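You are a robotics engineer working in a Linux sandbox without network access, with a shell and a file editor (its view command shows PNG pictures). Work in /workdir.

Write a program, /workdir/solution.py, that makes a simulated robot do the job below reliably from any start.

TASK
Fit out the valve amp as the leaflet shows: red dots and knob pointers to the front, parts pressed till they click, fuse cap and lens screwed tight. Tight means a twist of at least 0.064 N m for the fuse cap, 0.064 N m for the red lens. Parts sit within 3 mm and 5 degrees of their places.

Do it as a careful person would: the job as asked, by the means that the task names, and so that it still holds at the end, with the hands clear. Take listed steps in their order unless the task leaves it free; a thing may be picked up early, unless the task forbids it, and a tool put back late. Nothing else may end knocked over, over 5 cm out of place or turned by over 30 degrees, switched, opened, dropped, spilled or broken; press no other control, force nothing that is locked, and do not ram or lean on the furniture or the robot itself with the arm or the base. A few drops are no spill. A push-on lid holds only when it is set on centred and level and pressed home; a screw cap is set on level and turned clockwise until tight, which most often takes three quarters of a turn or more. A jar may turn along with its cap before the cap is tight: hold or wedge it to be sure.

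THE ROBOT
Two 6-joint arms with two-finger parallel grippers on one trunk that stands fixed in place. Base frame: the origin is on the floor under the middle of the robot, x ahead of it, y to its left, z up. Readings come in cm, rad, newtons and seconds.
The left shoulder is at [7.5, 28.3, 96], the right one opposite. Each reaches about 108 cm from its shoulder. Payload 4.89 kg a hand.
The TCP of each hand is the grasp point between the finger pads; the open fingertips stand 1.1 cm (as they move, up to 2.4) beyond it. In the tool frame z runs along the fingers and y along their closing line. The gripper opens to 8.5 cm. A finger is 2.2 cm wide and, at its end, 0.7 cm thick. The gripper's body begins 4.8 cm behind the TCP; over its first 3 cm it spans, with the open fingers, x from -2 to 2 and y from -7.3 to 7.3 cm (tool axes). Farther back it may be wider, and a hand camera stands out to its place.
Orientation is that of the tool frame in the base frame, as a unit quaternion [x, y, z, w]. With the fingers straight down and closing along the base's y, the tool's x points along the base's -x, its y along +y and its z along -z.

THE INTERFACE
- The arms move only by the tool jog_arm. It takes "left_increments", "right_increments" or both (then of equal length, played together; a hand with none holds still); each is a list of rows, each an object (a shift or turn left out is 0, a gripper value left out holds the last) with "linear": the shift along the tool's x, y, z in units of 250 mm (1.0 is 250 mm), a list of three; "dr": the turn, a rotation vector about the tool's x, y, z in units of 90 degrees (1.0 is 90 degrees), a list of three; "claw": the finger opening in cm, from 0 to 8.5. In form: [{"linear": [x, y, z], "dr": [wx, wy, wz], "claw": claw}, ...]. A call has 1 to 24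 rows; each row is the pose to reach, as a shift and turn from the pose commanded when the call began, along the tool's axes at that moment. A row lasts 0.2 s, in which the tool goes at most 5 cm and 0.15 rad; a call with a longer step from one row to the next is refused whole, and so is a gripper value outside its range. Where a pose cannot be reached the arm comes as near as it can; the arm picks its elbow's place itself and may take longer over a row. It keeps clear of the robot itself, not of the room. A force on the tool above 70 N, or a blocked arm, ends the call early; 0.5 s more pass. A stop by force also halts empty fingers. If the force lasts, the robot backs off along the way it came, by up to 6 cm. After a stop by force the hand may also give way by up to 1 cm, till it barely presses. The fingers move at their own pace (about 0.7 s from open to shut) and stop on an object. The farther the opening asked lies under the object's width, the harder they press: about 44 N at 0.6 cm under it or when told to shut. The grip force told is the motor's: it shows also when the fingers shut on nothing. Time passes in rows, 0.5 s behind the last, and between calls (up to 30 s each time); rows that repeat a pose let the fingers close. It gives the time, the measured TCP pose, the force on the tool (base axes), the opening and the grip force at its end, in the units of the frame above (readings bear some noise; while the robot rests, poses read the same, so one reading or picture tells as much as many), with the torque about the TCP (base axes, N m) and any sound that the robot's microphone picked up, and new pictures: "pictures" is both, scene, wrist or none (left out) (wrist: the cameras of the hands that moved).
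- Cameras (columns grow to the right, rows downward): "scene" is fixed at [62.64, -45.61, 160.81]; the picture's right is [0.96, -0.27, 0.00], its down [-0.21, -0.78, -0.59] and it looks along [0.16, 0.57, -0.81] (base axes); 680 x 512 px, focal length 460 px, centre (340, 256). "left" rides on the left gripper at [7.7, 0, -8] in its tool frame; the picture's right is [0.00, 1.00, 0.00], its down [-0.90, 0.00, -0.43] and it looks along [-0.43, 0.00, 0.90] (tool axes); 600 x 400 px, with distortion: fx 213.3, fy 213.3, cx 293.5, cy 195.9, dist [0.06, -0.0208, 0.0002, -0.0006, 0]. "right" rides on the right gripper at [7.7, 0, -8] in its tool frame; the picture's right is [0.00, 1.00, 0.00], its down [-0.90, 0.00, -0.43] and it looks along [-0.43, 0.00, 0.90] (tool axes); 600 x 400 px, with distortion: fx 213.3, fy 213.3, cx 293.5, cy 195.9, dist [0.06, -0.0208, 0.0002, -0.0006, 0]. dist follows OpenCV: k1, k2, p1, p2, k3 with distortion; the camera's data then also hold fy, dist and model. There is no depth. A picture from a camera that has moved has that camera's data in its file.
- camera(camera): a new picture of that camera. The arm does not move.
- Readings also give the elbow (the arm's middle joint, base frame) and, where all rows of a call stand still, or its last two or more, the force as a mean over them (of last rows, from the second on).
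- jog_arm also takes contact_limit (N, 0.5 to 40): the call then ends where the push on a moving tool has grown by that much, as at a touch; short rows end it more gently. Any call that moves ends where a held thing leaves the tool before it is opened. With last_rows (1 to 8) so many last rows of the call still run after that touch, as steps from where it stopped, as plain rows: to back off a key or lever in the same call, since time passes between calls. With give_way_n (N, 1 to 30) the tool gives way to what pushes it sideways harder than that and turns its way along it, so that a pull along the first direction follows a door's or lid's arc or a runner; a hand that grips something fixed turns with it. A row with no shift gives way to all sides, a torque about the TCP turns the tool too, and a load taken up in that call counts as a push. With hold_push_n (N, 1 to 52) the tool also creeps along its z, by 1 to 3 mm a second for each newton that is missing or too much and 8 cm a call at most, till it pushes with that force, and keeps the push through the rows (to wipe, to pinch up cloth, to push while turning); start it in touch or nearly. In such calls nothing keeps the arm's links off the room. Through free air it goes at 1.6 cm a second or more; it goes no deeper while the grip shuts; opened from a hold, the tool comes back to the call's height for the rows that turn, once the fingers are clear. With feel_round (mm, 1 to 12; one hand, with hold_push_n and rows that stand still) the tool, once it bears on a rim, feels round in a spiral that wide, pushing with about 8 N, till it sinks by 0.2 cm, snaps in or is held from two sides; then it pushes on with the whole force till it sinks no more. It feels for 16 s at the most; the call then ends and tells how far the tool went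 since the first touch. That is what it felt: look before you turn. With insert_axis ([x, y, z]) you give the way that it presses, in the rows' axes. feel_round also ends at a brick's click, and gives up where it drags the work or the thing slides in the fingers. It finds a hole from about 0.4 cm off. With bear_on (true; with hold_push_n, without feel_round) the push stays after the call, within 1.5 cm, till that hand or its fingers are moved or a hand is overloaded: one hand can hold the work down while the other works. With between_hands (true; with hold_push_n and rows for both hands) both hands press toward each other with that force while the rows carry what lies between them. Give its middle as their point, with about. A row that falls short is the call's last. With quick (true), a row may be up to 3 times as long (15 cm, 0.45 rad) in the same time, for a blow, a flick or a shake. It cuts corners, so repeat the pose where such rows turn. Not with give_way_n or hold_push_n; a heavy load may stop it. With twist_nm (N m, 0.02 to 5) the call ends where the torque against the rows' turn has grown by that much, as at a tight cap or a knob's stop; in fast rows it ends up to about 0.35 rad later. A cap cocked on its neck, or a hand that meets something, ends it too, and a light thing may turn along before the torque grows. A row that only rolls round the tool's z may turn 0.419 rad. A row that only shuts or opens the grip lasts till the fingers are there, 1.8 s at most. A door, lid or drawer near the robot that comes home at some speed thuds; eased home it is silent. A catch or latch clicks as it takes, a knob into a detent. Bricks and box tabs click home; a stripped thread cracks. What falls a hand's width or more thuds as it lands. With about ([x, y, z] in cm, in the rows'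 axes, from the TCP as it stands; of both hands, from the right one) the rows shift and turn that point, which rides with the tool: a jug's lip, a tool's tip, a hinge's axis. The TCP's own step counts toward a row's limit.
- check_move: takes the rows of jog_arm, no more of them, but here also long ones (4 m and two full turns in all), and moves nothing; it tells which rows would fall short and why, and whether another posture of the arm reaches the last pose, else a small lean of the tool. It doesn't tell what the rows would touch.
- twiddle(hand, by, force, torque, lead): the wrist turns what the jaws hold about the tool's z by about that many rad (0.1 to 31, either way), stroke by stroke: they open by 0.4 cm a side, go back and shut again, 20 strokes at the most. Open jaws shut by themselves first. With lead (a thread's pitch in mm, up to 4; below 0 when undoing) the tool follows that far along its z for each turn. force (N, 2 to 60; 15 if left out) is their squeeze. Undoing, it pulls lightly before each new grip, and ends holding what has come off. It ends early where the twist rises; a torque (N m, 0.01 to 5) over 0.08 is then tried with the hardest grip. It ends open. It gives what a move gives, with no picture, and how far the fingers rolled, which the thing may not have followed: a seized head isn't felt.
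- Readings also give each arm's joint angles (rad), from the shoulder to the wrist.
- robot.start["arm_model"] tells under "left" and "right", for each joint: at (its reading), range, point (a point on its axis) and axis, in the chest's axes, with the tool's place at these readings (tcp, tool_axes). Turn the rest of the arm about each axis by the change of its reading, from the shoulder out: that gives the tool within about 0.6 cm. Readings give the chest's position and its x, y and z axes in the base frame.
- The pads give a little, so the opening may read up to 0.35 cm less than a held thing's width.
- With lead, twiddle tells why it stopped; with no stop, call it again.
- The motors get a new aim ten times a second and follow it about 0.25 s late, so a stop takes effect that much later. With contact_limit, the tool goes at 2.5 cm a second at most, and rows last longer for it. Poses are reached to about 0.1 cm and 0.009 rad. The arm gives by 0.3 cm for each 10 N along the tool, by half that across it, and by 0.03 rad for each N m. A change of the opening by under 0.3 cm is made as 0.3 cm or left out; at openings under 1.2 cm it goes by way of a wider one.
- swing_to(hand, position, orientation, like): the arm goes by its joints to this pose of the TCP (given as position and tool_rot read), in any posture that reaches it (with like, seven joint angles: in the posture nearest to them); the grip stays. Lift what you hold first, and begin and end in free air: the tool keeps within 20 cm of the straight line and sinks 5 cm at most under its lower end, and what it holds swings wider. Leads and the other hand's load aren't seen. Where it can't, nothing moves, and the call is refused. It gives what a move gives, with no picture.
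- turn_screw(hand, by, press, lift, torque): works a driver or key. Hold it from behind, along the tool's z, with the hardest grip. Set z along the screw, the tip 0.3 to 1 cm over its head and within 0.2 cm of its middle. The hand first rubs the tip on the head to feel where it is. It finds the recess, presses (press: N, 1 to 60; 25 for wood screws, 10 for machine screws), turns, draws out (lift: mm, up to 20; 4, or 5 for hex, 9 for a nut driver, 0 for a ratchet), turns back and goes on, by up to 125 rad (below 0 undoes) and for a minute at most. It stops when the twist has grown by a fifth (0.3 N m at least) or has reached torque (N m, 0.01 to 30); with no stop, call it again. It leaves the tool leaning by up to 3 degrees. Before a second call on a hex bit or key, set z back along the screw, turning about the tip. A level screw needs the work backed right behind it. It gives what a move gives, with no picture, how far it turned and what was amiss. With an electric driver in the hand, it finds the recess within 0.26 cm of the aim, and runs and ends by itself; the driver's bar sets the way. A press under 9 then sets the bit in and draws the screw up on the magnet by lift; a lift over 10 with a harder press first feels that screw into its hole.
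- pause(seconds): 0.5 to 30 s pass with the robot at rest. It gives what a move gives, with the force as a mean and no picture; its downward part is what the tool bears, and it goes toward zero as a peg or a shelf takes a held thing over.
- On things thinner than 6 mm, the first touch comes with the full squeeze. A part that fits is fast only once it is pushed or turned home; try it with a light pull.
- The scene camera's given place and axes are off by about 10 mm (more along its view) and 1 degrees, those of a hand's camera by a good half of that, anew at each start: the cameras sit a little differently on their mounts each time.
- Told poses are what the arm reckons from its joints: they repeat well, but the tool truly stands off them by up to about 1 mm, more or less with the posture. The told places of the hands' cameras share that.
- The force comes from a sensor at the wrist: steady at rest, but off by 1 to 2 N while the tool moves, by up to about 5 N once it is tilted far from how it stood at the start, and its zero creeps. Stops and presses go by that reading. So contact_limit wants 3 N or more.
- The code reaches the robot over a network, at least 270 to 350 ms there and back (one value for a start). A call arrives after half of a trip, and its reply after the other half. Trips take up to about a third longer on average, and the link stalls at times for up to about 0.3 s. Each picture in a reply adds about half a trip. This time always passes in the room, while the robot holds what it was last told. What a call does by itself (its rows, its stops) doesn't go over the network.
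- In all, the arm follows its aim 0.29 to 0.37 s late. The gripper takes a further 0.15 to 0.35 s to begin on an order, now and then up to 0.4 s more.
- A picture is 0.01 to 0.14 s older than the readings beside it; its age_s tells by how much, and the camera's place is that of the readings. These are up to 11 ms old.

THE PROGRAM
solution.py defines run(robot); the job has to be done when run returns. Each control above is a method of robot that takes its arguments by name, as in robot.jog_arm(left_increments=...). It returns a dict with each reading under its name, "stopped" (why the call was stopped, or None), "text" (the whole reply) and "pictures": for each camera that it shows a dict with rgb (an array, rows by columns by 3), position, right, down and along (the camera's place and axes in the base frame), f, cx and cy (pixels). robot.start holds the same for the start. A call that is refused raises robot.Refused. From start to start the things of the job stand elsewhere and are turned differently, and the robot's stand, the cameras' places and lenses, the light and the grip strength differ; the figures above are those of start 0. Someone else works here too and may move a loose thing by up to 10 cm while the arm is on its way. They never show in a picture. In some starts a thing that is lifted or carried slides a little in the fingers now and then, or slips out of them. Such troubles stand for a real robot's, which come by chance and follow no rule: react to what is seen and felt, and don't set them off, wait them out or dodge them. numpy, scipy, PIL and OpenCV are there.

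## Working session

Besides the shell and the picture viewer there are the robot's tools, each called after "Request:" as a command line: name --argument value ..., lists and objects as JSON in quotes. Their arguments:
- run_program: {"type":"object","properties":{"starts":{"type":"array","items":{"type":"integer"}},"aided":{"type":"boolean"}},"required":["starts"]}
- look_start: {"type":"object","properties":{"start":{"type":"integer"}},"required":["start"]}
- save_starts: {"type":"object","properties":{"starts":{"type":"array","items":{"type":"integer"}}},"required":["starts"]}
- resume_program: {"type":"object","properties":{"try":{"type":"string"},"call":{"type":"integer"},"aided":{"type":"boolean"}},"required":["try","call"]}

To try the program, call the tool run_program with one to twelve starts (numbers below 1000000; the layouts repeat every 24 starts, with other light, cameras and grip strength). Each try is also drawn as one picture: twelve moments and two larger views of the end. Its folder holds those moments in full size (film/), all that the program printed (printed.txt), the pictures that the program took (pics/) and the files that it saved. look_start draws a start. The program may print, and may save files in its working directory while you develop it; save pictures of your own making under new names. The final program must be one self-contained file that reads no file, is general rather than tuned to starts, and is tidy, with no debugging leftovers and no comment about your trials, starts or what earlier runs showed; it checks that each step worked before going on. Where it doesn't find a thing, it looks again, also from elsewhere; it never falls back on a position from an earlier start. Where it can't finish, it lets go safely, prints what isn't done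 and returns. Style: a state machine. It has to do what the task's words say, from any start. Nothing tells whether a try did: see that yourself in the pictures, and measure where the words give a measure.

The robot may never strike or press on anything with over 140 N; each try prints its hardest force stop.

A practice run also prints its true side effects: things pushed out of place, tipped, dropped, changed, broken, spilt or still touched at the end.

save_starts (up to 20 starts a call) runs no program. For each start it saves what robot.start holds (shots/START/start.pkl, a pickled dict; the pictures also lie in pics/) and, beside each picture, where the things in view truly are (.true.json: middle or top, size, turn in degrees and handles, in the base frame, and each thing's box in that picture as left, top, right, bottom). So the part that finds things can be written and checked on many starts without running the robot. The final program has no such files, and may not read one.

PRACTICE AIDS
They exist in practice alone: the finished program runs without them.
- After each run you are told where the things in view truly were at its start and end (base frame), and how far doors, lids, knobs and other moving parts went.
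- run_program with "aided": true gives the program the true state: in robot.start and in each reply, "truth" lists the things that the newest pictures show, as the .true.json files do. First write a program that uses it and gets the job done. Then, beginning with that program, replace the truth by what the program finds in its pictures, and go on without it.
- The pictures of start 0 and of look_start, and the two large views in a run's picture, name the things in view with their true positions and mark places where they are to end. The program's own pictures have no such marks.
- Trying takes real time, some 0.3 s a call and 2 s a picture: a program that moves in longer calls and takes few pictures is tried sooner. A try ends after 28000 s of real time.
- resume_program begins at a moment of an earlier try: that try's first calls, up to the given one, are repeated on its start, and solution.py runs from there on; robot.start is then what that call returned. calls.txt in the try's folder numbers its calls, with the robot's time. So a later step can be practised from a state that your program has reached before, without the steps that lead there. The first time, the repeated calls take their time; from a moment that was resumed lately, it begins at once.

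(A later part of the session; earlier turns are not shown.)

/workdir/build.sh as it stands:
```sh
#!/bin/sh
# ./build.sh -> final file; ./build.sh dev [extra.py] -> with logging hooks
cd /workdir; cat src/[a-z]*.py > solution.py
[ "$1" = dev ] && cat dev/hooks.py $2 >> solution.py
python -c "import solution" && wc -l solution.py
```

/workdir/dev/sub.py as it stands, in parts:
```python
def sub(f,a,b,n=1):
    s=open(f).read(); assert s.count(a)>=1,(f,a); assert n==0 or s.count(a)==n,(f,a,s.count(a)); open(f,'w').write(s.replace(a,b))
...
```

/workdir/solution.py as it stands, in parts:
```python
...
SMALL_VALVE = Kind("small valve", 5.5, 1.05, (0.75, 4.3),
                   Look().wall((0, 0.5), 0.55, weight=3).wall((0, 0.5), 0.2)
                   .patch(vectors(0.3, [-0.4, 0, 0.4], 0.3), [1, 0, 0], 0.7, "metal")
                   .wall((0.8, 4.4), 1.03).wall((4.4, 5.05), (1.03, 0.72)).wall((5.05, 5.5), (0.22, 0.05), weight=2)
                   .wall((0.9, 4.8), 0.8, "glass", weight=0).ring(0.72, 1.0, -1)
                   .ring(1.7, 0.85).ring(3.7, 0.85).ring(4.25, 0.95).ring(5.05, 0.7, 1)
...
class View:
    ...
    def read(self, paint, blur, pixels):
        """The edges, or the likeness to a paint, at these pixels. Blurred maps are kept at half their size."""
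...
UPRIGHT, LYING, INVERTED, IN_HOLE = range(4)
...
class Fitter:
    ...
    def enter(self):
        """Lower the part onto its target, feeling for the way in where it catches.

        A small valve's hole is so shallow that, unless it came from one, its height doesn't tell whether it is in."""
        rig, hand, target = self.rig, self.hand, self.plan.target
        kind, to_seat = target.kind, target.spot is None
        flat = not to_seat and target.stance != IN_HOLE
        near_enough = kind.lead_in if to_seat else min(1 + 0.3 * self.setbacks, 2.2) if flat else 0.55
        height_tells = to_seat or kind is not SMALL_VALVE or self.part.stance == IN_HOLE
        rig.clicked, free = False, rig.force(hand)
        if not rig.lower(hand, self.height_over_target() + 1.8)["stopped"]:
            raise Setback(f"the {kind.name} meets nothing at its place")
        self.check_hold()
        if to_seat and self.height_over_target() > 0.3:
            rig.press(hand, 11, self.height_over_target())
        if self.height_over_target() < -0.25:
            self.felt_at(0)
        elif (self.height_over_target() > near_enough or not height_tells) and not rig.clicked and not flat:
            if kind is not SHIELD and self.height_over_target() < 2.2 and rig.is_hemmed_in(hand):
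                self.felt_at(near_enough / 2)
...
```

```bash
cd /workdir && cat src/e_motion.py && cat dev/x_sv.py && cat dev/sub.py
```

```text
# ---------------------------------------------------------------- moving the arms

class Setback(Exception):
    """A step did not work; the state machine decides how to go on."""


class Rig:
    """The robot with its newest readings, and what each hand holds."""

    def __init__(self, robot, bench):
        self.robot, self.bench, self.readings = robot, bench, dict(robot.start)
        self.cameras = {name: Camera() for name in ("scene", *SIDE)}
        self.held, self.parked, self.clicked = dict.fromkeys(SIDE), set(), False

    def tool(self, hand):
        rotation = Rotation.from_quat(self.readings[hand + "_tool_rot"]).as_matrix()
        return self.cameras[hand].arm_offset @ pose_of(rotation, self.readings[hand + "_position"])

    def gap(self, hand):
        return round(float(np.clip(self.readings[hand + "_finger_gap"], 0, WIDE_OPEN)), 1)

    def force(self, hand):
        return np.array(self.readings[hand + "_wrist_force"])

    def pinches(self, hand):
        """Whether the fingers press on something between them."""
        return self.readings[hand + "_grip_force"] > 3 and self.gap(hand) > 0.15

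    def call(self, control, **arguments):
        try:
            reply = getattr(self.robot, control)(**arguments)
        except self.robot.Refused as refusal:
            raise Setback(f"{control} was refused: {refusal}")
        self.readings.update(reply)
        self.clicked |= "snap" in str(reply.get("heard"))
        return reply

    def view(self, name, picture=None):
        picture = picture or self.call("camera", camera=name)["pictures"][name]
        screens = [solid.moved(self.tool(hand)) for hand in SIDE for solid in gripper_solids(self.gap(hand))]
        return View(picture, self.cameras[name], screens, self.tool(name) if name in SIDE else None)

    def jog(self, hand, poses, claw=None, **options):
        """Go through these tool poses, a row each, till a call is stopped."""
        for first in range(0, len(poses), 24):
            steps = inverse(self.tool(hand)) @ poses[first:first + 24]
            turns = Rotation.from_matrix(steps[:, :3, :3]).as_rotvec()
            rows = [{"linear": (origin(step) / 25).tolist(), "dr": (by / (np.pi / 2)).tolist()}
                    for step, by in zip(steps, turns)]
            if claw is not None:
                rows = [dict(row, claw=float(claw)) for row in rows]
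            reply = self.call("jog_arm", **{hand + "_increments": rows}, **options)
            if reply["stopped"]:
                break
        return reply

    def grip(self, hand, claw):
        return self.call("jog_arm", **{hand + "_increments": [{"claw": float(claw)}]})

    def follow(self, hand, path, step, claw=None, **options):
        """Follow a finely drawn path, easing in and out, at `step` cm a row."""
        change = inverse(path[:-1]) @ path[1:]
        turns = Rotation.from_matrix(change[:, :3, :3]).magnitude()
        progress = np.r_[0, np.cumsum(np.maximum(length(origin(change)) / step, turns / 0.125))]
        total = progress[-1]
        rows = int(total + 1.5) + 1
        pace = np.minimum(np.minimum(np.arange(1, rows + 1), np.arange(rows, 0, -1)), 2)
        at = np.interp(np.cumsum(pace) / pace.sum() * total, progress, np.arange(len(path)))
        below = np.minimum(at.astype(int), len(change) - 1)
        poses = path[below] @ part_way(change[below], at - below)
        return self.jog(hand, poses, claw, **options)

    def slide(self, hand, goal, step=1.0, claw=None, **options):
        """Go straight to the goal."""
        start = self.tool(hand)
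        return self.follow(hand, start @ part_way(inverse(start) @ goal, np.linspace(0, 1, 9)), step, claw, **options)

    def settle(self, hand, goal):
        for _ in range(2):
            miss = inverse(self.tool(hand)) @ goal
            if length(origin(miss)) < 0.04 and Rotation.from_matrix(miss[:3, :3]).magnitude() < 0.004:
                return
            self.slide(hand, goal)

    def balls(self, hand, gap=None):
        """Balls that cover the gripper and what it holds, in the tool's frame."""
        balls, held = gripper_balls(self.gap(hand) if gap is None else gap), self.held[hand]
        return np.concatenate([balls, place_balls(held.pose, held.kind.balls)]) if held else balls

    def body(self, hand):
        """Balls that cover a whole arm where it is now."""
        tool = self.tool(hand)
        return np.concatenate([place_balls(tool, self.balls(hand)), arm_at(hand, posture_for(hand, tool)[0])[1]])

    def route(self, hand, goal, claw=None):
        """The shortest of a family of arches to the goal that keeps clear of everything."""
        start, end = posture_for(hand, np.array([self.tool(hand), goal]))[0]
        balls = self.balls(hand) if claw is None else np.concatenate([self.balls(hand), gripper_balls(claw)])
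        groups, other = [self.bench.solids(), *[[guard] for guard in self.bench.guards()]], self.body(OTHER[hand])
        t = np.linspace(0, 1, 41)[:, None]
        blend = t ** 3 * (10 - 15 * t + 6 * t * t)
        nearest, limit = min(NEAREST, start[1]), max(REACH - 1.5, length(start[1:3]), length(end[1:3]))
        best = (-np.inf, None)
        arches = sorted(product((0, 3, 6, 10, 15, 21, 28), (0, 6, 14, 24)), key=lambda arch: arch[0] + 1.5 * arch[1])
        for lift, back in arches if self.bench.unseen else [(None, 0), *arches]:
            postures = start + blend * (end - start)
            if lift is not None:
                top = max(start[2], end[2]) + lift
                postures[:, 2] += (1 - t[:, 0] ** 5 - (1 - t[:, 0]) ** 5) * (top - postures[:, 2])
                postures[:, 1] -= back * np.sin(np.pi * t[:, 0]) ** 2
            postures[:, 1] = np.clip(postures[:, 1], nearest, np.sqrt(limit ** 2 - postures[:, 2] ** 2))
            path, arm = arm_at(hand, postures)
            moving = np.concatenate([place_balls(path, balls), arm], 1)
            room = np.array([gap_between(moving, other) - 1, *[clearance(moving, solids) for solids in groups]])
            gone = np.r_[0, np.cumsum(length(np.diff(origin(path), axis=0)))]
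            wanted = np.minimum(room[:, :1] + 0.2 * gone, room[:, -1:] + 0.2 * (gone[-1] - gone)) - 0.15
            best = max(best, ((room - np.minimum(wanted, 2.2)).min(), path), key=lambda option: option[0])
            if best[0] >= 0:
                break
        if best[0] < -0.7:
            raise Setback(f"no clear way for the {hand} arm")
        return np.concatenate([[self.tool(hand)], best[1][1:]])

    def travel(self, hand, goal, claw=None):
        """Go to the goal through free air, with the other arm out of the way."""
        self.park(OTHER[hand])
        self.parked.discard(hand)
        self.fly(hand, goal, claw)

    def fly(self, hand, goal, claw=None):
        cramped = claw and clearance(place_balls(self.tool(hand), gripper_balls(claw)), self.bench.obstacles()) < 1
        path = self.route(hand, goal, None if cramped else claw)
        reply = self.follow(hand, path, 2.6 if self.held[hand] else 4.0, None if cramped else claw)
        if reply["stopped"] or length(origin(self.tool(hand)) - origin(goal)) > 1.5:
            raise Setback(f"the {hand} arm did not get through: {reply['stopped']}")
        if cramped:
            self.grip(hand, claw)

    def park(self, hand):
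        """Draw the arm back, out of the other's way."""
        if hand in self.parked:
            return
        middle = heading(origin(self.bench.amp) - shoulder(hand))
        swing, far, high = grid(np.arange(-10, 61, 10), (42, 50), (104, 112))
        tools = (shift(*shoulder(hand)[:2], high) @ turn("z", middle + SIDE[hand] * swing) @ shift(far)
                 @ turn("z", 180) @ POINTING_DOWN)
        posture, slack = posture_for(hand, tools)
        moving = np.concatenate([place_balls(tools, self.balls(hand)), arm_at(hand, posture)[1]], 1)
        room = clearance(moving, self.bench.obstacles(), cap=5)
        merits = 10 * room + np.minimum(slack, 5) - 0.2 * np.abs(swing - 50) - 0.1 * (far + high)
        self.fly(hand, tools[merits.argmax()])
        self.parked.add(hand)

    def viewpoints(self, hand, target, toward, distance, roll=None):
        """Tool poses, best first, whose camera sees the target from about `toward` and `distance`."""
        count = 2500
        spread = RANDOM.uniform(0, 1, (count, 1)) ** 2
        ways = unit(unit(toward) + 0.7 * spread * RANDOM.normal(size=(count, 3)))
        far = distance * (1 + 1.2 * spread[:, 0] * RANDOM.uniform(0, 1, count))
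        sight = turn("y", -RANDOM.uniform(12, 28, count)) @ turn("x", RANDOM.uniform(-10, 10, count))
        tools = aimed(target + ways * far[:, None], -ways, RANDOM.normal(size=(count, 3)))
        tools = tools @ inverse(sight) @ shift(*-CAMERA_IN_TOOL)
        posture, slack = posture_for(hand, tools)
        now = posture_for(hand, self.tool(hand))[0]
        cost = (angle(ways, toward) / 12 + 5 * np.log(far / distance) + angle(axis_of(tools, "z"), -UP) / 50
                + 0.5 * np.abs(posture - now)[:, 3:].sum(1))
        if roll is not None:
            cost += angle(axis_of(tools, "x")[:, :2], roll[:2]) / 20
        solids, other = self.bench.obstacles(), self.body(OTHER[hand])
        for solid in self.bench.solids():
            cost += 4 * (solid.depth(target, ways.astype(np.float32)) < far)
        reached = np.flatnonzero(slack > 1.5)
        for these in np.array_split(reached[np.argsort(cost[reached])], 5):
            moving = np.concatenate([place_balls(tools[these], self.balls(hand, WIDE_OPEN)),
                                     arm_at(hand, posture[these])[1]], 1)
            high = (moving[..., 2] - moving[..., 3]).min(1) > PLATE_HEIGHT + TABLE + 7
            yield from tools[these[high & (clearance(moving, solids) > 1.5) & (gap_between(moving, other) > 3)]]

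    def look(self, hand, target, toward, distance, roll=None):
        """A picture of the target, or None if the hand can't get one."""
        self.park(OTHER[hand])
        for tool in islice(self.viewpoints(hand, target, toward, distance, roll), 4):
            try:
                self.route(hand, tool, WIDE_OPEN)
            except Setback:
                continue
            self.travel(hand, tool, WIDE_OPEN)
            return self.still_view(hand)

    def still_view(self, hand):
        self.call("jog_arm", **{hand + "_increments": [{}]})
        return self.view(hand)

    def lower(self, hand, depth):
        """Go straight down till something is touched, or by this depth."""
        return self.slide(hand, shift(z=-depth) @ self.tool(hand), 0.5, contact_limit=4.5)

    def feel_round(self, hand, millimetres):
        """Feel round for the hole under a light push; tells whether the part sank into it."""
        down = -UP @ self.tool(hand)[:3, :3]
        slant = {"insert_axis": down.tolist()} if down[2] < 0.995 else {}
        rows = {hand + "_increments": [{}] * 8}
        return self.call("jog_arm", **rows, hold_push_n=8, feel_round=millimetres, **slant)["stopped"]

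    def give_way(self, hand, free):
        """Go along with a push from the side till the force is about what it was in free air."""
        for _ in range(4):
            aside = (self.force(hand) - free) * [1, 1, 0]
            if length(aside) > 3:
                self.nudge(hand, 0.02 * aside)

    def nudge(self, hand, way):
        """Move the arm's aim by this vector, whether or not the tool can follow."""
        way = way @ self.tool(hand)[:3, :3] / 25
        rows = [{"linear": (way * min(row / 3, 1)).tolist()} for row in range(1, 6)]
        return self.call("jog_arm", **{hand + "_increments": rows})

    def press(self, hand, force, travel):
        """Press harder and harder till it clicks, the fingers slide, or it has gone this far or hard; then ease off."""
        start, depth, last = origin(self.tool(hand)), 0.0, 0.0
        while not self.clicked and depth < 5 and start[2] - self.tool(hand)[2, 3] < travel:
            now = self.force(hand)[2]
            if now > force - 2 or (self.held[hand] and 20 < now < last + 2):
                break
            step, last = float(np.clip(0.04 * (force - now), 0.1, 0.35)), now
            if self.nudge(hand, -step * UP)["stopped"]:
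                return
            depth += step
        self.nudge(hand, origin(self.tool(hand)) - (start - depth * UP))

    def twist(self, hand):
        """The torque against a clockwise turn, as a mean of the last reading and a new one."""
        last = self.readings[hand + "_moment"][2]
        return (last + self.call("pause", seconds=0.5)[hand + "_moment"][2]) / 2

    def is_hemmed_in(self, hand):
        """Whether the held part, lifted a little, meets a wall on either side."""
        across, pushes = axis_of(self.tool(hand), "y"), []
        for way in (0.2 * UP, 0.35 * across, -0.7 * across, 0.35 * across - 0.2 * UP):
            self.nudge(hand, way)
            pushes.append(dot(self.force(hand), across))
        return min(pushes[0] - pushes[1], pushes[2] - pushes[0]) > 2


def part_way(step, share):
    """A share of a step: its shift along a straight line, its turn about a fixed axis."""
    turns = Rotation.from_matrix(step[..., :3, :3]).as_rotvec()
    return pose_of(spin(turns * share[:, None])[:, :3, :3], origin(step) * share[:, None])


def setup(f):
    """The capacitors, then the lying small valve; in some runs its ends are swapped at the first pick."""
    f.jobs=[j for j in f.jobs if j[0] in (CAPACITOR,SMALL_VALVE)][:3]
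    force=[3*(int(f.rig.readings['pictures']['scene']['rgb'].sum())%2==0)]
    ch=Fitter.choose
    def choose(self):
        if self.rig.readings['time']>1250: return self.give_up
        if self.jobs and self.jobs[0][0] is SMALL_VALVE:
            n=self.setbacks; self.setbacks=0; P=[p for p in self.bench.loose if p.kind is SMALL_VALVE]
            if self.part not in P and P: self.part=min(P,key=lambda p:p.stance)
            r=ch(self); self.setbacks=n; return r
        return ch(self)
    Fitter.choose=choose
    ex=Fitter.examine
    def examine(self,hand,part):
        r=ex(self,hand,part)
        if r and force[0] and CUR['state']=='inspect' and part is self.part and part.kind is SMALL_VALVE and part.stance==LYING:
            s=flipped(part.spot+np.r_[-.5*outward(part.spot[2])[:2],0,0,0,0]); part.spot=s; part.pose=self.bench.amp@resting(part.kind,[s])[0]; print('FORCED FLIP'); force[0]-=1
        return r
    Fitter.examine=examine
    en=Fitter.enter
    def enter(self):
        if self.plan.target.kind is SMALL_VALVE and (self.plan.target.spot is None or self.plan.target.stance!=LYING): force[0]=0
        return en(self)
    Fitter.enter=enter
def sub(f,a,b,n=1):
    s=open(f).read(); assert s.count(a)>=1,(f,a); assert n==0 or s.count(a)==n,(f,a,s.count(a)); open(f,'w').write(s.replace(a,b))
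A,B,C,D,E,F,G=['/workdir/src/'+x+'.py' for x in('a_geometry','b_models','c_vision','d_bench','e_motion','f_planning','g_fitter')]
H='/workdir/dev/hooks.py'
```

```bash
cd /workdir && cp -r src dev/src_039 && python - <<'E'
exec(open('dev/sub.py').read())
sub(G,"""        near_enough = kind.lead_in if to_seat else min(1 + 0.3 * self.setbacks, 2.2) if flat else 0.55
        height_tells = to_seat or kind is not SMALL_VALVE or self.part.stance == IN_HOLE
""","""        height_tells = to_seat or kind is not SMALL_VALVE or self.part.stance == IN_HOLE
        in_hole = 0.55 if height_tells else 0.35
        near_enough = kind.lead_in if to_seat else min(1 + 0.3 * self.setbacks, 2.2) if flat else in_hole
""")
E
./build.sh && awk 'length>120' solution.py | wc -l && grep -n -i -E "open\(|pickle|truth|imwrite|\.save|trial|start [0-9]" solution.py | head; python -m pyflakes solution.py 2>&1 | head; cp solution.py dev/final_040.py; head -40 solution.py
```

```text
2418 solution.py
0
876:        trials = centre[:, None] + RANDOM.normal(size=(len(best), tries, best.shape[1])) * spread
877:        trials[:, 0], trials[:, 1] = best, centre
878:        merits = merit(trials.reshape(-1, best.shape[1])).reshape(-1, tries)
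880:        best, centre = trials[rows, order[:, 0]], trials[rows[:, None], order[:, :max(tries // 8, 2)]].mean(1)
python3.13: No module named pyflakes
"""Fits out the valve amp in the leaflet's order.

The program finds the amp, calibrates the hand cameras on its red dots and then, part by part,
finds the part by fitting its shape to pictures, plans a grasp, sets the part down and takes it
anew where that is needed, and presses or screws it home. `Fitter` at the end is the state machine.

Lengths are in cm, and poses are 4x4 matrices (or stacks of them). The amp's frame has its origin
in the middle of the top plate, x towards the back and y to the left. A part's frame has its
origin in the middle of its foot, z towards its top and x towards its red dot or pointer.
"""
from contextlib import suppress
from dataclasses import dataclass, field, replace
from functools import cached_property, lru_cache, reduce
from itertools import combinations, islice, product

import cv2
import numpy as np
from scipy.ndimage import gaussian_filter, grey_dilation
from scipy.optimize import least_squares
from scipy.spatial.transform import Rotation

RANDOM = np.random.default_rng(0)
UP = np.array([0.0, 0.0, 1.0])


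# ---------------------------------------------------------------- geometry

def pose_of(rotation, position):
    rotation, position = np.asarray(rotation, float), np.asarray(position, float)
    pose = np.zeros(np.broadcast_shapes(rotation.shape[:-2], position.shape[:-1]) + (4, 4))
    pose[..., :3, :3], pose[..., :3, 3], pose[..., 3, 3] = rotation, position, 1
    return pose


def vectors(*parts):
    return np.stack(np.broadcast_arrays(*parts), -1).astype(float)


def shift(x=0.0, y=0.0, z=0.0):
    return pose_of(np.eye(3), vectors(x, y, z))
```

Request:
run_program --starts '[196,197,198,199,200,201,202,217]' --aided false

```text
start 196: the program ran to its end; ended at 2144 s after 1074 calls; force stops 0; side effects: none; picture: runs/040_start196/film.png
truly, at the start (base frame, cm): mains fuse middle [68.0, -12.5, 76.1], turned -90.0 degrees; black power valve middle [83.5, 43.5, 79.2], turned -65.0 degrees; black power valve middle [83.5, 37.0, 79.2], turned -120.0 degrees; brown rectifier valve middle [83.5, 30.5, 79.2], turned -75.0 degrees; can capacitor middle [79.5, 52.8, 75.6], turned -161.0 degrees; can capacitor middle [63.7, 51.2, 75.6], turned -106.0 degrees; small valve middle [68.5, 43.0, 77.5], turned -70.0 degrees; valve shield middle [95.1, -17.5, 75.4], turned -28.0 degrees; small valve middle [68.5, 37.0, 77.5], turned -115.0 degrees; valve shield middle [83.6, -17.3, 75.9], turned 116.0 degrees; small valve middle [68.5, 31.0, 77.5], turned -60.0 degrees; valve shield middle [85.3, -22.3, 77.4], turned -90.0 degrees; cream knob middle [79.3, -11.5, 75.3], turned -60.0 degrees; cream knob middle [79.3, -16.9, 75.3], turned -130.0 degrees; cream knob middle [79.3, -22.3, 75.3], turned -105.0 degrees; cream knob middle [73.8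, -11.5, 75.3], turned -40.0 degrees
truly, at the end (base frame, cm): black power valve middle [82.4, 20.1, 84.3], turned -91.0 degrees; black power valve middle [82.4, 14.3, 84.3], turned -91.0 degrees; brown rectifier valve middle [82.4, 8.5, 84.3], turned -90.0 degrees; can capacitor middle [74.5, -3.7, 83.3], turned -90.0 degrees; can capacitor middle [74.6, 2.7, 83.3], turned -90.0 degrees; valve shield middle [74.6, 9.5, 82.8], turned 172.0 degrees; valve shield middle [74.6, 15.1, 82.8], turned -148.0 degrees; valve shield middle [74.6, 20.7, 82.8], turned 0.0 degrees; cream knob middle [69.0, 6.0, 80.8], turned -91.0 degrees; cream knob middle [69.0, 11.0, 80.8], turned -92.0 degrees; cream knob middle [69.0, 21.0, 80.8], turned -89.0 degrees; cream knob middle [69.0, 16.0, 80.8], turned -91.0 degrees; fuse cap middle [68.9, -4.5, 82.2], turned 75.0 degrees; red lens middle [68.9, 0.9, 80.8], turned 33.0 degrees; valve guard middle [82.4, 14.3, 84.7], turned -90.0 degrees; orange polishing cloth middle [76.8, -62.3, 75.9], its own corners [[74.4, -50.9, 74.1], [75.7, -59.6, 74.1], [85.7, -68.8, 74.1], [70.7, -63.5, 74.1]], 29% lying open
power valve fitted
power valve fitted
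rectifier fitted
cage fitted
capacitor fitted
capacitor fitted
small valve fitted
small valve fitted
small valve fitted
shield fitted
shield fitted
shield fitted
knob fitted
knob fitted
knob fitted
knob fitted
fuse fitted
fuse cap fitted
lens fitted

start 197: the program ran to its end; ended at 1968 s after 959 calls; force stops 0; side effects: none; picture: runs/040_start197/film.png
truly, at the start (base frame, cm): mains fuse middle [68.0, -2.5, 76.1], turned -90.0 degrees; black power valve middle [83.5, 53.5, 79.2], turned -65.0 degrees; black power valve middle [83.5, 47.0, 79.2], turned -120.0 degrees; brown rectifier valve middle [83.5, 40.5, 79.2], turned -75.0 degrees; can capacitor middle [70.3, 62.1, 75.6], turned -8.0 degrees; can capacitor middle [81.8, 63.7, 75.6], turned 167.0 degrees; small valve middle [68.5, 53.0, 77.5], turned -70.0 degrees; valve shield middle [85.3, -1.5, 77.4], turned -90.0 degrees; small valve middle [68.5, 47.0, 77.5], turned -115.0 degrees; valve shield middle [67.3, -11.4, 75.9], turned -156.0 degrees; small valve middle [68.5, 41.0, 77.5], turned -60.0 degrees; valve shield middle [68.9, -6.0, 75.9], turned 4.0 degrees; cream knob middle [79.3, -1.5, 75.3], turned -60.0 degrees; cream knob middle [79.3, -6.9, 75.3], turned -130.0 degrees; cream knob middle [79.3, -12.3, 75.3], turned -105.0 degrees; cream knob middle [73.8, -1.5, 75.3], turned -40.0 degrees
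truly, at the end (base frame, cm): mains fuse middle [68.9, 5.5, 81.3], turned -90.0 degrees; black power valve middle [82.4, 24.3, 84.3], turned -90.0 degrees; black power valve middle [82.4, 30.1, 84.3], turned -90.0 degrees; brown rectifier valve middle [82.3, 18.5, 84.3], turned -89.0 degrees; can capacitor middle [74.5, 12.7, 83.3], turned -89.0 degrees; can capacitor middle [74.5, 6.3, 83.3], turned -89.0 degrees; valve shield middle [74.6, 25.1, 82.8], turned -60.0 degrees; valve shield middle [74.6, 30.7, 82.8], turned -166.0 degrees; valve shield middle [74.5, 19.5, 82.8], turned -117.0 degrees; cream knob middle [68.9, 16.0, 80.8], turned -90.0 degrees; cream knob middle [68.9, 21.0, 80.8], turned -88.0 degrees; cream knob middle [69.0, 31.0, 80.8], turned -89.0 degrees; cream knob middle [69.0, 26.0, 80.8], turned -89.0 degrees; fuse cap middle [68.9, 5.5, 82.2], turned 30.0 degrees; red lens middle [68.9, 10.9, 80.8], turned -178.0 degrees; valve guard middle [82.4, 24.3, 84.7], turned -90.0 degrees
power valve fitted
power valve fitted
rectifier fitted
cage fitted
capacitor fitted
capacitor fitted
small valve fitted
small valve fitted
small valve fitted
shield fitted
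shield fitted
shield fitted
knob fitted
knob fitted
knob fitted
knob fitted
fuse fitted
fuse cap fitted
lens fitted

start 198: the program ran to its end; ended at 2613 s after 1232 calls; force stops 1, the hardest at 70 N; side effects: none; picture: runs/040_start198/film.png
truly, at the start (base frame, cm): mains fuse middle [68.0, -12.5, 76.1], turned -90.0 degrees; black power valve middle [83.5, 43.5, 79.2], turned -65.0 degrees; black power valve middle [83.5, 37.0, 79.2], turned -120.0 degrees; brown rectifier valve middle [83.5, 30.5, 79.2], turned -75.0 degrees; can capacitor middle [83.2, 53.5, 75.6], turned 150.0 degrees; can capacitor middle [76.5, 33.5, 78.2], turned -55.0 degrees; small valve middle [68.5, 43.0, 77.5], turned -70.0 degrees; valve shield middle [92.7, -16.9, 75.4], turned 116.0 degrees; small valve middle [68.5, 37.0, 77.5], turned -115.0 degrees; valve shield middle [93.6, -31.0, 75.4], turned 73.0 degrees; small valve middle [68.5, 31.0, 77.5], turned -60.0 degrees; valve shield middle [66.5, -19.6, 75.9], turned 124.0 degrees; cream knob middle [79.3, -11.5, 75.3], turned -60.0 degrees; cream knob middle [79.3, -16.9, 75.3], turned -130.0 degrees; cream knob middle [79.3, -22.3, 75.3], turned -105.0 degrees; cream knob middle [73.8, -11.5, 75.3], turned -40.0 degrees
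truly, at the end (base frame, cm): black power valve middle [82.4, 20.0, 84.3], turned -89.0 degrees; black power valve middle [82.4, 14.2, 84.3], turned -89.0 degrees; brown rectifier valve middle [82.4, 8.4, 84.3], turned -90.0 degrees; can capacitor middle [74.6, -3.8, 83.3], turned -89.0 degrees; can capacitor middle [74.6, 2.6, 83.3], turned -90.0 degrees; valve shield middle [74.6, 9.4, 82.8], turned -179.0 degrees; valve shield middle [74.6, 20.6, 82.8], turned -165.0 degrees; valve shield middle [74.6, 15.0, 82.8], turned 152.0 degrees; cream knob middle [69.0, 20.9, 80.8], turned -90.0 degrees; cream knob middle [69.0, 15.9, 80.8], turned -91.0 degrees; fuse cap middle [69.0, -4.6, 82.2], turned -175.0 degrees; red lens middle [69.0, 0.8, 80.8], turned 62.0 degrees; valve guard middle [82.4, 14.2, 84.7], turned -90.0 degrees; orange polishing cloth middle [76.8, -62.3, 75.9], its own corners [[74.4, -50.9, 74.1], [75.7, -59.6, 74.1], [85.7, -68.8, 74.1], [70.7, -63.5, 74.1]], 29% lying open
power valve fitted
power valve fitted
rectifier fitted
the cage has slid in the fingers
cage fitted
press_on_top: the capacitor does not click home
capacitor fitted
carry: the left arm did not get through: stopped in row 5 (left hand): the held thing left the tool; the commanded pose is now the measured one
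the capacitor is no longer where it was
capacitor fitted
small valve fitted
small valve fitted
small valve fitted
shield fitted
shield fitted
shield fitted
pick: missed the knob
the knob is no longer where it was
knob fitted
knob fitted
knob fitted
knob fitted
fuse fitted
fuse cap fitted
lens fitted

start 199: the program ran to its end; ended at 2448 s after 1235 calls; force stops 0; side effects: none; picture: runs/040_start199/film.png
truly, at the start (base frame, cm): mains fuse middle [68.0, -17.5, 76.1], turned -90.0 degrees; black power valve middle [83.5, 38.5, 79.2], turned -65.0 degrees; black power valve middle [83.5, 32.0, 79.2], turned -120.0 degrees; brown rectifier valve middle [83.5, 25.5, 79.2], turned -75.0 degrees; can capacitor middle [65.8, 47.7, 75.6], turned 159.0 degrees; can capacitor middle [69.6, 28.1, 77.0], turned -94.0 degrees; small valve middle [68.5, 38.0, 77.5], turned -70.0 degrees; valve shield middle [93.8, -21.3, 75.4], turned 166.0 degrees; small valve middle [68.5, 32.0, 77.5], turned -115.0 degrees; valve shield middle [93.1, -28.5, 75.4], turned -12.0 degrees; small valve middle [71.2, 21.2, 75.5], turned 116.0 degrees; valve shield middle [85.4, -22.7, 75.9], turned 165.0 degrees; cream knob middle [79.3, -16.5, 75.3], turned -60.0 degrees; cream knob middle [79.3, -21.9, 75.3], turned -130.0 degrees; cream knob middle [79.3, -27.3, 75.3], turned -105.0 degrees; cream knob middle [73.8, -16.5, 75.3], turned -40.0 degrees
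truly, at the end (base frame, cm): black power valve middle [82.4, 15.2, 84.3], turned -90.0 degrees; black power valve middle [82.4, 9.4, 84.3], turned -90.0 degrees; brown rectifier valve middle [82.4, 3.6, 84.3], turned -90.0 degrees; can capacitor middle [74.6, -8.6, 83.3], turned -89.0 degrees; can capacitor middle [74.6, -2.2, 83.3], turned -91.0 degrees; small valve middle [74.6, 10.2, 82.6], turned -90.0 degrees; valve shield middle [74.6, 4.6, 82.8], turned -165.0 degrees; small valve middle [74.6, 15.8, 82.6], turned -89.0 degrees; valve shield middle [74.6, 10.2, 82.8], turned -157.0 degrees; small valve middle [74.6, 4.6, 82.6], turned -90.0 degrees; valve shield middle [74.6, 15.8, 82.8], turned 150.0 degrees; cream knob middle [69.0, 1.1, 80.8], turned -91.0 degrees; cream knob middle [69.0, 6.1, 80.8], turned -88.0 degrees; cream knob middle [69.0, 16.1, 80.8], turned -92.0 degrees; cream knob middle [69.0, 11.1, 80.8], turned -90.0 degrees; fuse cap middle [69.0, -9.4, 82.2], turned -176.0 degrees
power valve fitted
power valve fitted
rectifier fitted
cage fitted
capacitor fitted
capacitor fitted
small valve fitted
small valve fitted
the small valve has slid in the fingers
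small valve fitted
shield fitted
carry: the right arm did not get through: stopped in row 12 (right hand): the held thing left the tool; the commanded pose is now the measured one
the shield is no longer where it was
shield fitted
the shield is no longer where it was
pick: the shield does not show at its place
shield fitted
knob fitted
knob fitted
knob fitted
knob fitted
fuse fitted
fuse cap fitted
lens fitted

start 200: the program ran to its end; ended at 2269 s after 1106 calls; force stops 0; side effects: none; picture: runs/040_start200/film.png
truly, at the start (base frame, cm): mains fuse middle [73.0, -7.5, 76.1], turned -90.0 degrees; black power valve middle [88.5, 48.5, 79.2], turned -65.0 degrees; black power valve middle [88.5, 42.0, 79.2], turned -120.0 degrees; brown rectifier valve middle [88.5, 35.5, 79.2], turned -75.0 degrees; can capacitor middle [81.3, 58.8, 75.6], turned 13.0 degrees; can capacitor middle [69.6, 57.7, 75.6], turned 83.0 degrees; small valve middle [73.5, 48.0, 77.5], turned -70.0 degrees; valve shield middle [97.9, -19.1, 75.4], turned 25.0 degrees; small valve middle [73.5, 42.0, 77.5], turned -115.0 degrees; valve shield middle [89.8, -8.8, 75.9], turned -3.0 degrees; small valve middle [73.5, 36.0, 77.5], turned -60.0 degrees; valve shield middle [73.1, -15.0, 75.9], turned 172.0 degrees; cream knob middle [85.4, -7.4, 75.3], turned 87.0 degrees; cream knob middle [84.3, -11.9, 75.3], turned -130.0 degrees; cream knob middle [84.3, -17.3, 75.3], turned -105.0 degrees; cream knob middle [78.8, -6.5, 75.3], turned -40.0 degrees
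truly, at the end (base frame, cm): mains fuse middle [74.0, 0.5, 81.3], turned -80.0 degrees; black power valve middle [87.4, 19.3, 84.3], turned -90.0 degrees; black power valve middle [87.4, 25.1, 84.3], turned -89.0 degrees; brown rectifier valve middle [87.3, 13.5, 84.3], turned -90.0 degrees; can capacitor middle [79.5, 7.7, 83.3], turned -90.0 degrees; can capacitor middle [79.5, 1.3, 83.3], turned -90.0 degrees; valve shield middle [79.5, 14.5, 82.8], turned 155.0 degrees; valve shield middle [79.6, 20.1, 82.8], turned -170.0 degrees; valve shield middle [79.6, 25.7, 82.8], turned -179.0 degrees; cream knob middle [73.9, 11.0, 80.8], turned -89.0 degrees; cream knob middle [73.9, 16.0, 80.8], turned -90.0 degrees; cream knob middle [74.0, 26.0, 80.8], turned -91.0 degrees; cream knob middle [74.0, 21.0, 80.8], turned -88.0 degrees; fuse cap middle [73.9, 0.5, 82.2], turned 30.0 degrees; red lens middle [73.9, 5.9, 80.8], turned 51.0 degrees; valve guard middle [87.4, 19.3, 84.7], turned -90.0 degrees
power valve fitted
power valve fitted
rectifier fitted
cage fitted
capacitor fitted
capacitor fitted
small valve fitted
small valve fitted
small valve fitted
shield fitted
shield fitted
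shield fitted
knob fitted
knob fitted
knob fitted
knob fitted
fuse fitted
fuse cap fitted
lens fitted

start 201: the program ran to its end; ended at 913 s after 488 calls; force stops 0; side effects: va can on the floor; picture: runs/040_start201/film.png
truly, at the start (base frame, cm): mains fuse middle [68.0, -7.5, 76.1], turned -90.0 degrees; black power valve middle [83.5, 48.5, 79.2], turned -65.0 degrees; black power valve middle [83.5, 42.0, 79.2], turned -120.0 degrees; brown rectifier valve middle [83.5, 35.5, 79.2], turned -75.0 degrees; can capacitor middle [70.9, 56.6, 75.6], turned 157.0 degrees; can capacitor middle [62.1, 41.0, 75.6], turned 178.0 degrees; small valve middle [68.5, 48.0, 77.5], turned -70.0 degrees; valve shield middle [86.2, -10.0, 75.9], turned 106.0 degrees; small valve middle [68.5, 42.0, 77.5], turned -115.0 degrees; valve shield middle [92.1, -22.7, 75.4], turned -89.0 degrees; small valve middle [68.5, 36.0, 77.5], turned -60.0 degrees; valve shield middle [95.4, -13.8, 75.4], turned -120.0 degrees; cream knob middle [79.3, -6.5, 75.3], turned -60.0 degrees; cream knob middle [79.3, -11.9, 75.3], turned -130.0 degrees; cream knob middle [79.3, -17.3, 75.3], turned -105.0 degrees; cream knob middle [73.8, -6.5, 75.3], turned -40.0 degrees
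truly, at the end (base frame, cm): mains fuse middle [68.0, -7.5, 76.1], turned -90.0 degrees; black power valve middle [82.3, 19.2, 84.3], turned -91.0 degrees; black power valve middle [82.3, 25.0, 84.3], turned -92.0 degrees; brown rectifier valve middle [82.3, 13.4, 84.3], turned -92.0 degrees; can capacitor middle [74.5, 7.7, 83.3], turned -91.0 degrees; can capacitor middle [37.8, 2.2, 1.6], turned -127.0 degrees; small valve middle [68.5, 48.0, 77.5], turned -70.0 degrees; valve shield middle [85.9, -10.0, 75.9], turned 175.0 degrees; small valve middle [68.5, 42.0, 77.5], turned -115.0 degrees; valve shield middle [92.1, -22.7, 75.4], turned -89.0 degrees; small valve middle [68.5, 36.0, 77.5], turned -60.0 degrees; valve shield middle [95.4, -13.8, 75.4], turned -120.0 degrees; cream knob middle [79.3, -6.5, 75.3], turned -60.0 degrees; cream knob middle [79.3, -11.9, 75.3], turned -130.0 degrees; cream knob middle [79.3, -17.3, 75.3], turned -105.0 degrees; cream knob middle [73.8, -6.5, 75.3], turned -40.0 degrees
power valve fitted
power valve fitted
the rectifier is about to slip out
rectifier fitted
cage fitted
capacitor fitted
carry: the left arm did not get through: stopped in row 5 (left hand): the held thing left the tool; the commanded pose is now the measured one
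the capacitor is no longer where it was
can't find a capacitor
not done: capacitor, small valve, small valve, small valve, shield, shield, shield, knob, knob, knob, knob, fuse, fuse cap, lens

start 202: the program ran to its end; ended at 1893 s after 958 calls; force stops 0; side effects: none; picture: runs/040_start202/film.png
truly, at the start (base frame, cm): mains fuse middle [68.0, -12.5, 76.1], turned -90.0 degrees; black power valve middle [83.5, 43.5, 79.2], turned -65.0 degrees; black power valve middle [83.5, 37.0, 79.2], turned -120.0 degrees; brown rectifier valve middle [83.5, 30.5, 79.2], turned -75.0 degrees; can capacitor middle [79.4, 53.9, 75.6], turned 164.0 degrees; can capacitor middle [76.5, 33.5, 78.2], turned -55.0 degrees; small valve middle [68.5, 43.0, 77.5], turned -70.0 degrees; valve shield middle [85.4, -14.8, 75.9], turned 2.0 degrees; small valve middle [68.5, 37.0, 77.5], turned -115.0 degrees; valve shield middle [94.9, -17.7, 75.4], turned -54.0 degrees; small valve middle [68.5, 31.0, 77.5], turned -60.0 degrees; valve shield middle [68.9, -21.5, 75.9], turned -33.0 degrees; cream knob middle [79.3, -11.5, 75.3], turned -60.0 degrees; cream knob middle [79.3, -16.9, 75.3], turned -130.0 degrees; cream knob middle [79.3, -22.3, 75.3], turned -105.0 degrees; cream knob middle [73.8, -11.5, 75.3], turned -40.0 degrees
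truly, at the end (base frame, cm): mains fuse middle [68.9, -4.5, 81.3], turned -90.0 degrees; black power valve middle [82.4, 20.1, 84.3], turned -90.0 degrees; black power valve middle [82.3, 14.3, 84.3], turned -91.0 degrees; brown rectifier valve middle [82.3, 8.5, 84.3], turned -90.0 degrees; can capacitor middle [74.5, -3.7, 83.3], turned -90.0 degrees; can capacitor middle [74.5, 2.7, 83.3], turned -90.0 degrees; small valve middle [74.5, 15.1, 82.6], turned -90.0 degrees; valve shield middle [74.5, 15.1, 82.8], turned 134.0 degrees; small valve middle [74.5, 9.5, 82.6], turned -90.0 degrees; valve shield middle [74.5, 9.5, 82.8], turned 162.0 degrees; small valve middle [74.6, 20.7, 82.6], turned -91.0 degrees; valve shield middle [74.6, 20.7, 82.8], turned 141.0 degrees; cream knob middle [68.9, 6.0, 80.8], turned -90.0 degrees; cream knob middle [68.9, 16.0, 80.8], turned -88.0 degrees; cream knob middle [69.0, 21.0, 80.8], turned -91.0 degrees; cream knob middle [68.9, 11.0, 80.8], turned -88.0 degrees
power valve fitted
power valve fitted
rectifier fitted
cage fitted
capacitor fitted
capacitor fitted
small valve fitted
small valve fitted
small valve fitted
shield fitted
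shield fitted
shield fitted
knob fitted
knob fitted
knob fitted
knob fitted
fuse fitted
fuse cap fitted
lens fitted

start 217: the program ran to its end; ended at 2225 s after 1119 calls; force stops 0; side effects: none; picture: runs/040_start217/film.png
truly, at the start (base frame, cm): mains fuse middle [73.0, -7.5, 76.1], turned -90.0 degrees; black power valve middle [88.5, 48.5, 79.2], turned -65.0 degrees; black power valve middle [88.5, 42.0, 79.2], turned -120.0 degrees; brown rectifier valve middle [88.5, 35.5, 79.2], turned -75.0 degrees; can capacitor middle [77.3, 58.9, 75.6], turned 161.0 degrees; can capacitor middle [75.0, 43.5, 77.0], turned -104.0 degrees; small valve middle [73.5, 48.0, 77.5], turned -70.0 degrees; valve shield middle [90.0, -8.3, 75.9], turned -56.0 degrees; small valve middle [69.7, 41.0, 76.4], turned -73.0 degrees; valve shield middle [97.7, -16.8, 75.4], turned 61.0 degrees; small valve middle [73.5, 36.0, 77.5], turned -60.0 degrees; valve shield middle [95.9, -7.8, 75.4], turned 95.0 degrees; cream knob middle [84.3, -6.5, 75.3], turned -60.0 degrees; cream knob middle [84.3, -11.9, 75.3], turned -130.0 degrees; cream knob middle [84.3, -17.3, 75.3], turned -105.0 degrees; cream knob middle [78.8, -6.5, 75.3], turned -40.0 degrees
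truly, at the end (base frame, cm): black power valve middle [87.3, 19.3, 84.3], turned -89.0 degrees; black power valve middle [87.3, 25.1, 84.3], turned -91.0 degrees; brown rectifier valve middle [87.3, 13.5, 84.3], turned -90.0 degrees; can capacitor middle [79.5, 1.3, 83.3], turned -89.0 degrees; can capacitor middle [79.5, 7.7, 83.3], turned -90.0 degrees; valve shield middle [79.5, 25.7, 82.8], turned 178.0 degrees; valve shield middle [79.5, 20.1, 82.8], turned -166.0 degrees; valve shield middle [79.5, 14.5, 82.8], turned -161.0 degrees; cream knob middle [73.9, 11.0, 80.8], turned -91.0 degrees; cream knob middle [73.9, 16.0, 80.8], turned -90.0 degrees; cream knob middle [73.9, 26.0, 80.8], turned -90.0 degrees; cream knob middle [73.9, 21.0, 80.8], turned -89.0 degrees; fuse cap middle [73.9, 0.5, 82.2], turned 75.0 degrees; red lens middle [73.9, 5.9, 80.8], turned -165.0 degrees; valve guard middle [87.3, 19.3, 84.7], turned -90.0 degrees
power valve fitted
power valve fitted
rectifier fitted
cage fitted
capacitor fitted
capacitor fitted
small valve fitted
small valve fitted
small valve fitted
shield fitted
shield fitted
shield fitted
knob fitted
knob fitted
knob fitted
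knob fitted
fuse fitted
fuse cap fitted
lens fitted
```

View /workdir/runs/040_start198/film.png

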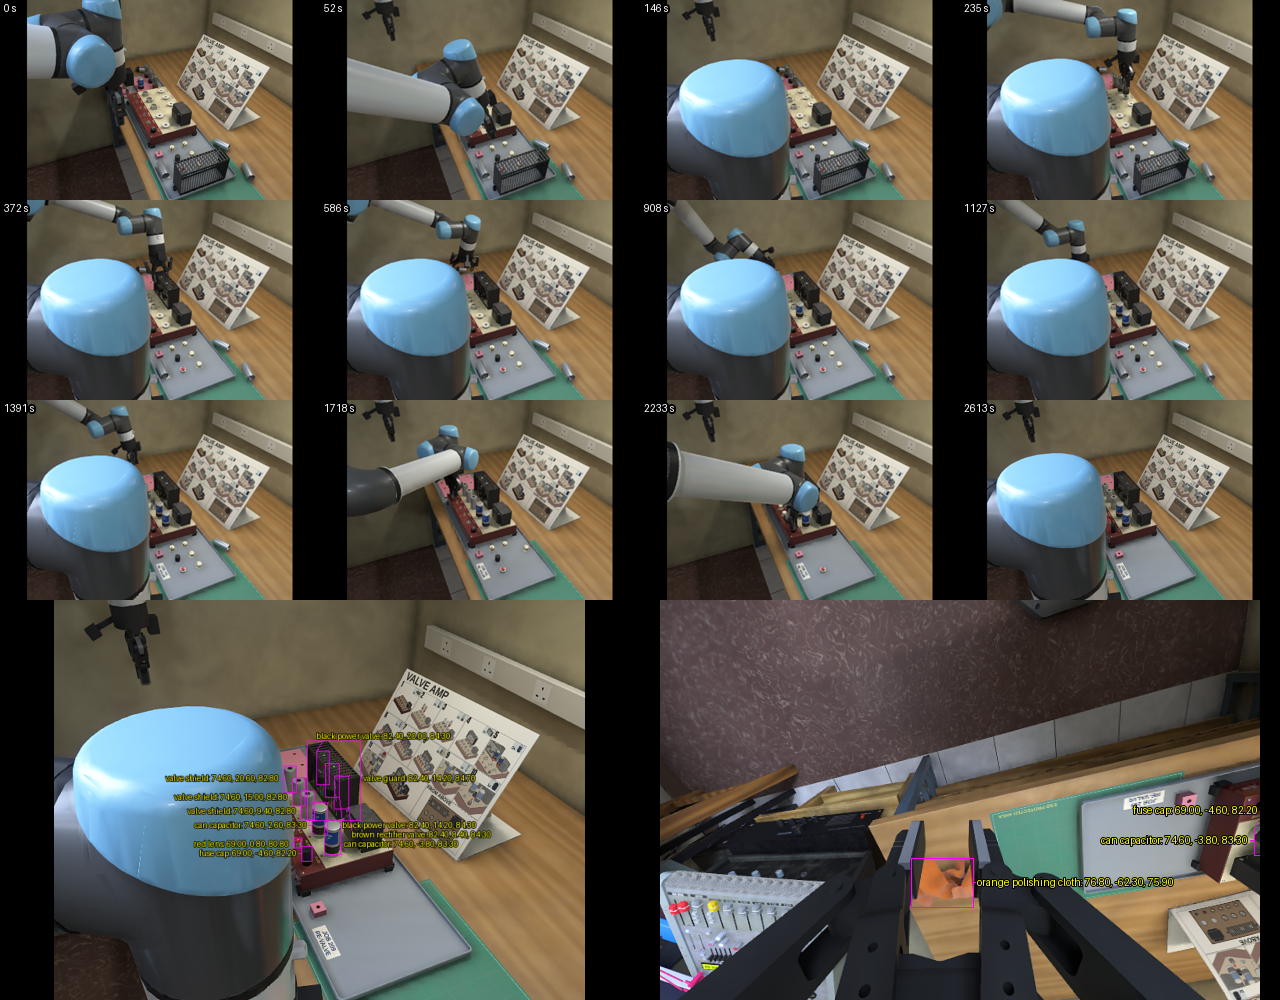

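View /workdir/runs/040_start201/film.png

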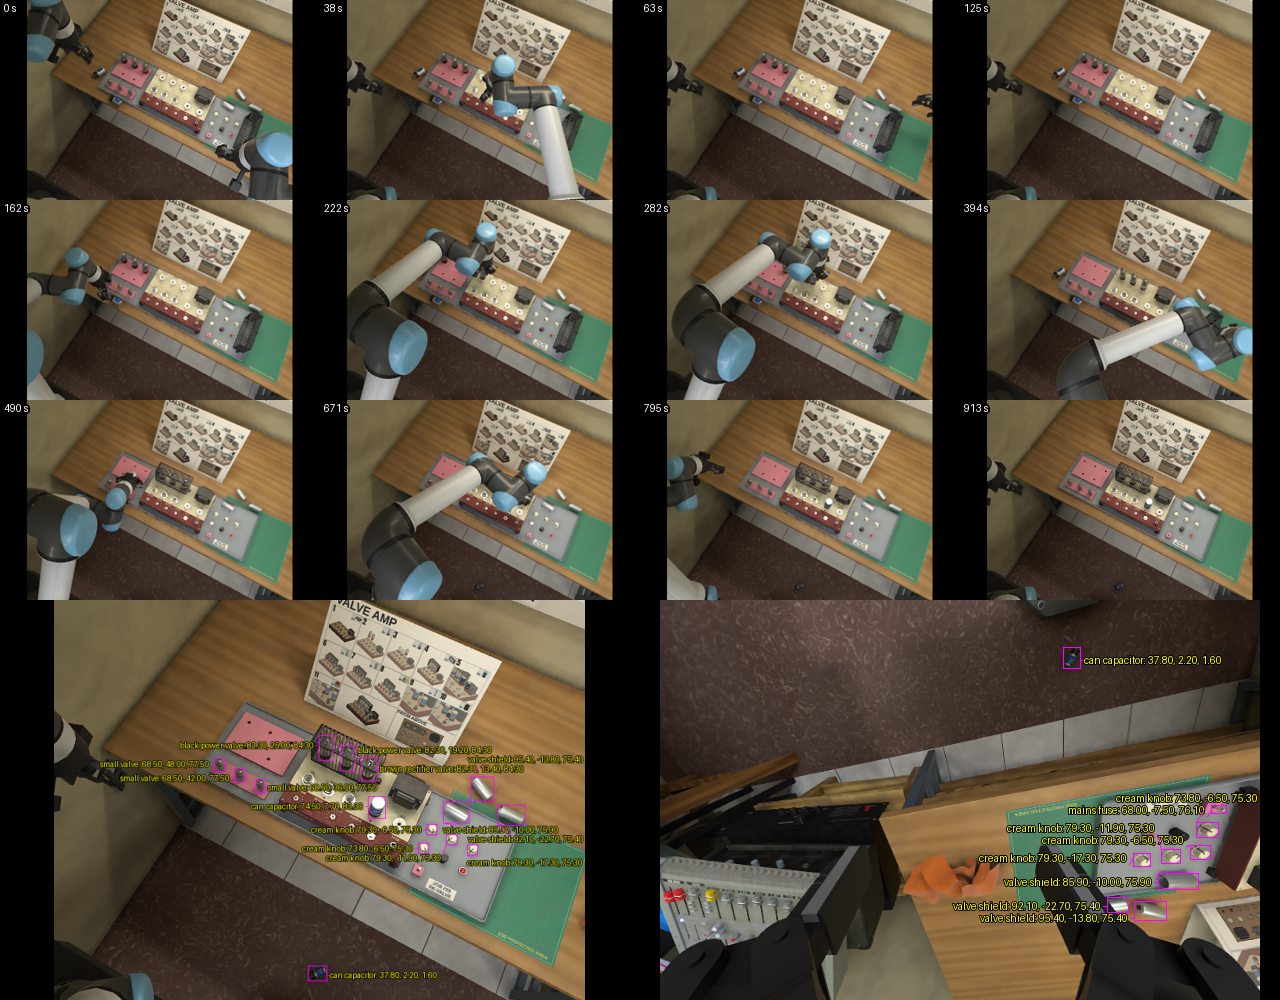

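```bash
cd /workdir && ls runs/040_start201 runs/040_start201/film && ls runs/040_start201/pics | wc -l && grep -n -i "left the tool" runs/040_start201/calls.txt runs/040_start198/calls.txt runs/037_start191/calls.txt runs/040_start199/calls.txt | cut -c1-400; head -5 runs/040_start201/calls.txt | cut -c1-300; cat dev/drops.py | head -40
```

```text
runs/040_start201:
calls.txt
film
film.png
pics
printed.txt
solution.py

runs/040_start201/film:
00_0s.png
01_38s.png
02_63s.png
03_125s.png
04_162s.png
05_222s.png
06_282s.png
07_394s.png
08_490s.png
09_671s.png
10_795s.png
11_913s.png
266
1 4.7 s jog_arm
2 8.4 s jog_arm
3 9.6 s jog_arm
4 9.9 s camera
5 13.7 s jog_arm
# re-run the first search after each drop
exec(open('dev/ds.py').read())
from multiprocessing import Pool
def job(d):
    D,V=loadrun(d); out=[]; v0=[v for v in V if v.d['state']=='inspect'][0]; b0=benchof(D,v0); b0.keep_backdrop([v for v in V if v.d['time']<v0.d['time'] and v.d['state'] in('survey','find_amp')])
    for m in re.finditer(r'(\d+) DROP ([a-z ]+) \[(.*?)\]',open(f'runs/{d}/log.txt').read()):
        t=int(m[1]); k=KN[m[2]]; W=[v for v in V if v.d['time']>t and v.d['state']=='look_around' and v.d['time']<t+40][:4]
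        if not W: continue
        b=benchof(D,W[0]); b.backdrop=b0.backdrop; near=place(b.amp,[np.array(m[3].split(),float)])[0]
        known=[p.middle for p in b.loose if p.kind is k]+[place(b.amp,[p.middle])[0] for p in b.fitted if p.kind is k]
        T=[x for x in truths(W) if KINDS.get(x['name']) is k and all(length(c-x['centre'])>1 for c in known)]
        P=[p for p in b.search(k,W,near) if not any(map(p.overlaps,b.loose))][:3]
        out.append(' '.join(map(str,[d[-2:],t,k.name,(place(inverse(b.amp),[T[0]['centre']])[0].round(1),T[0]['tilt']) if T else None,*['| %.2f %s %.0f %.0f%s'%(p.merit,'ULIH'[int(p.stance)],*p.spot[:2],' OK%.1f'%length(p.middle-T[0]['centre']) if T and length(p.middle-T[0]['centre'])<1.5 else '') for p in P]])).replace('array',''))
    return '\n'.join(out)
with Pool(2) as p:
    for r in p.imap(job,[f.split('/')[1] for a in sys.argv[1:] for f in sorted(glob.glob(f'runs/{a}*/shots.pkl')) if 'DROP' in open(f.replace('shots.pkl','log.txt')).read()]): print(r,flush=True)
```

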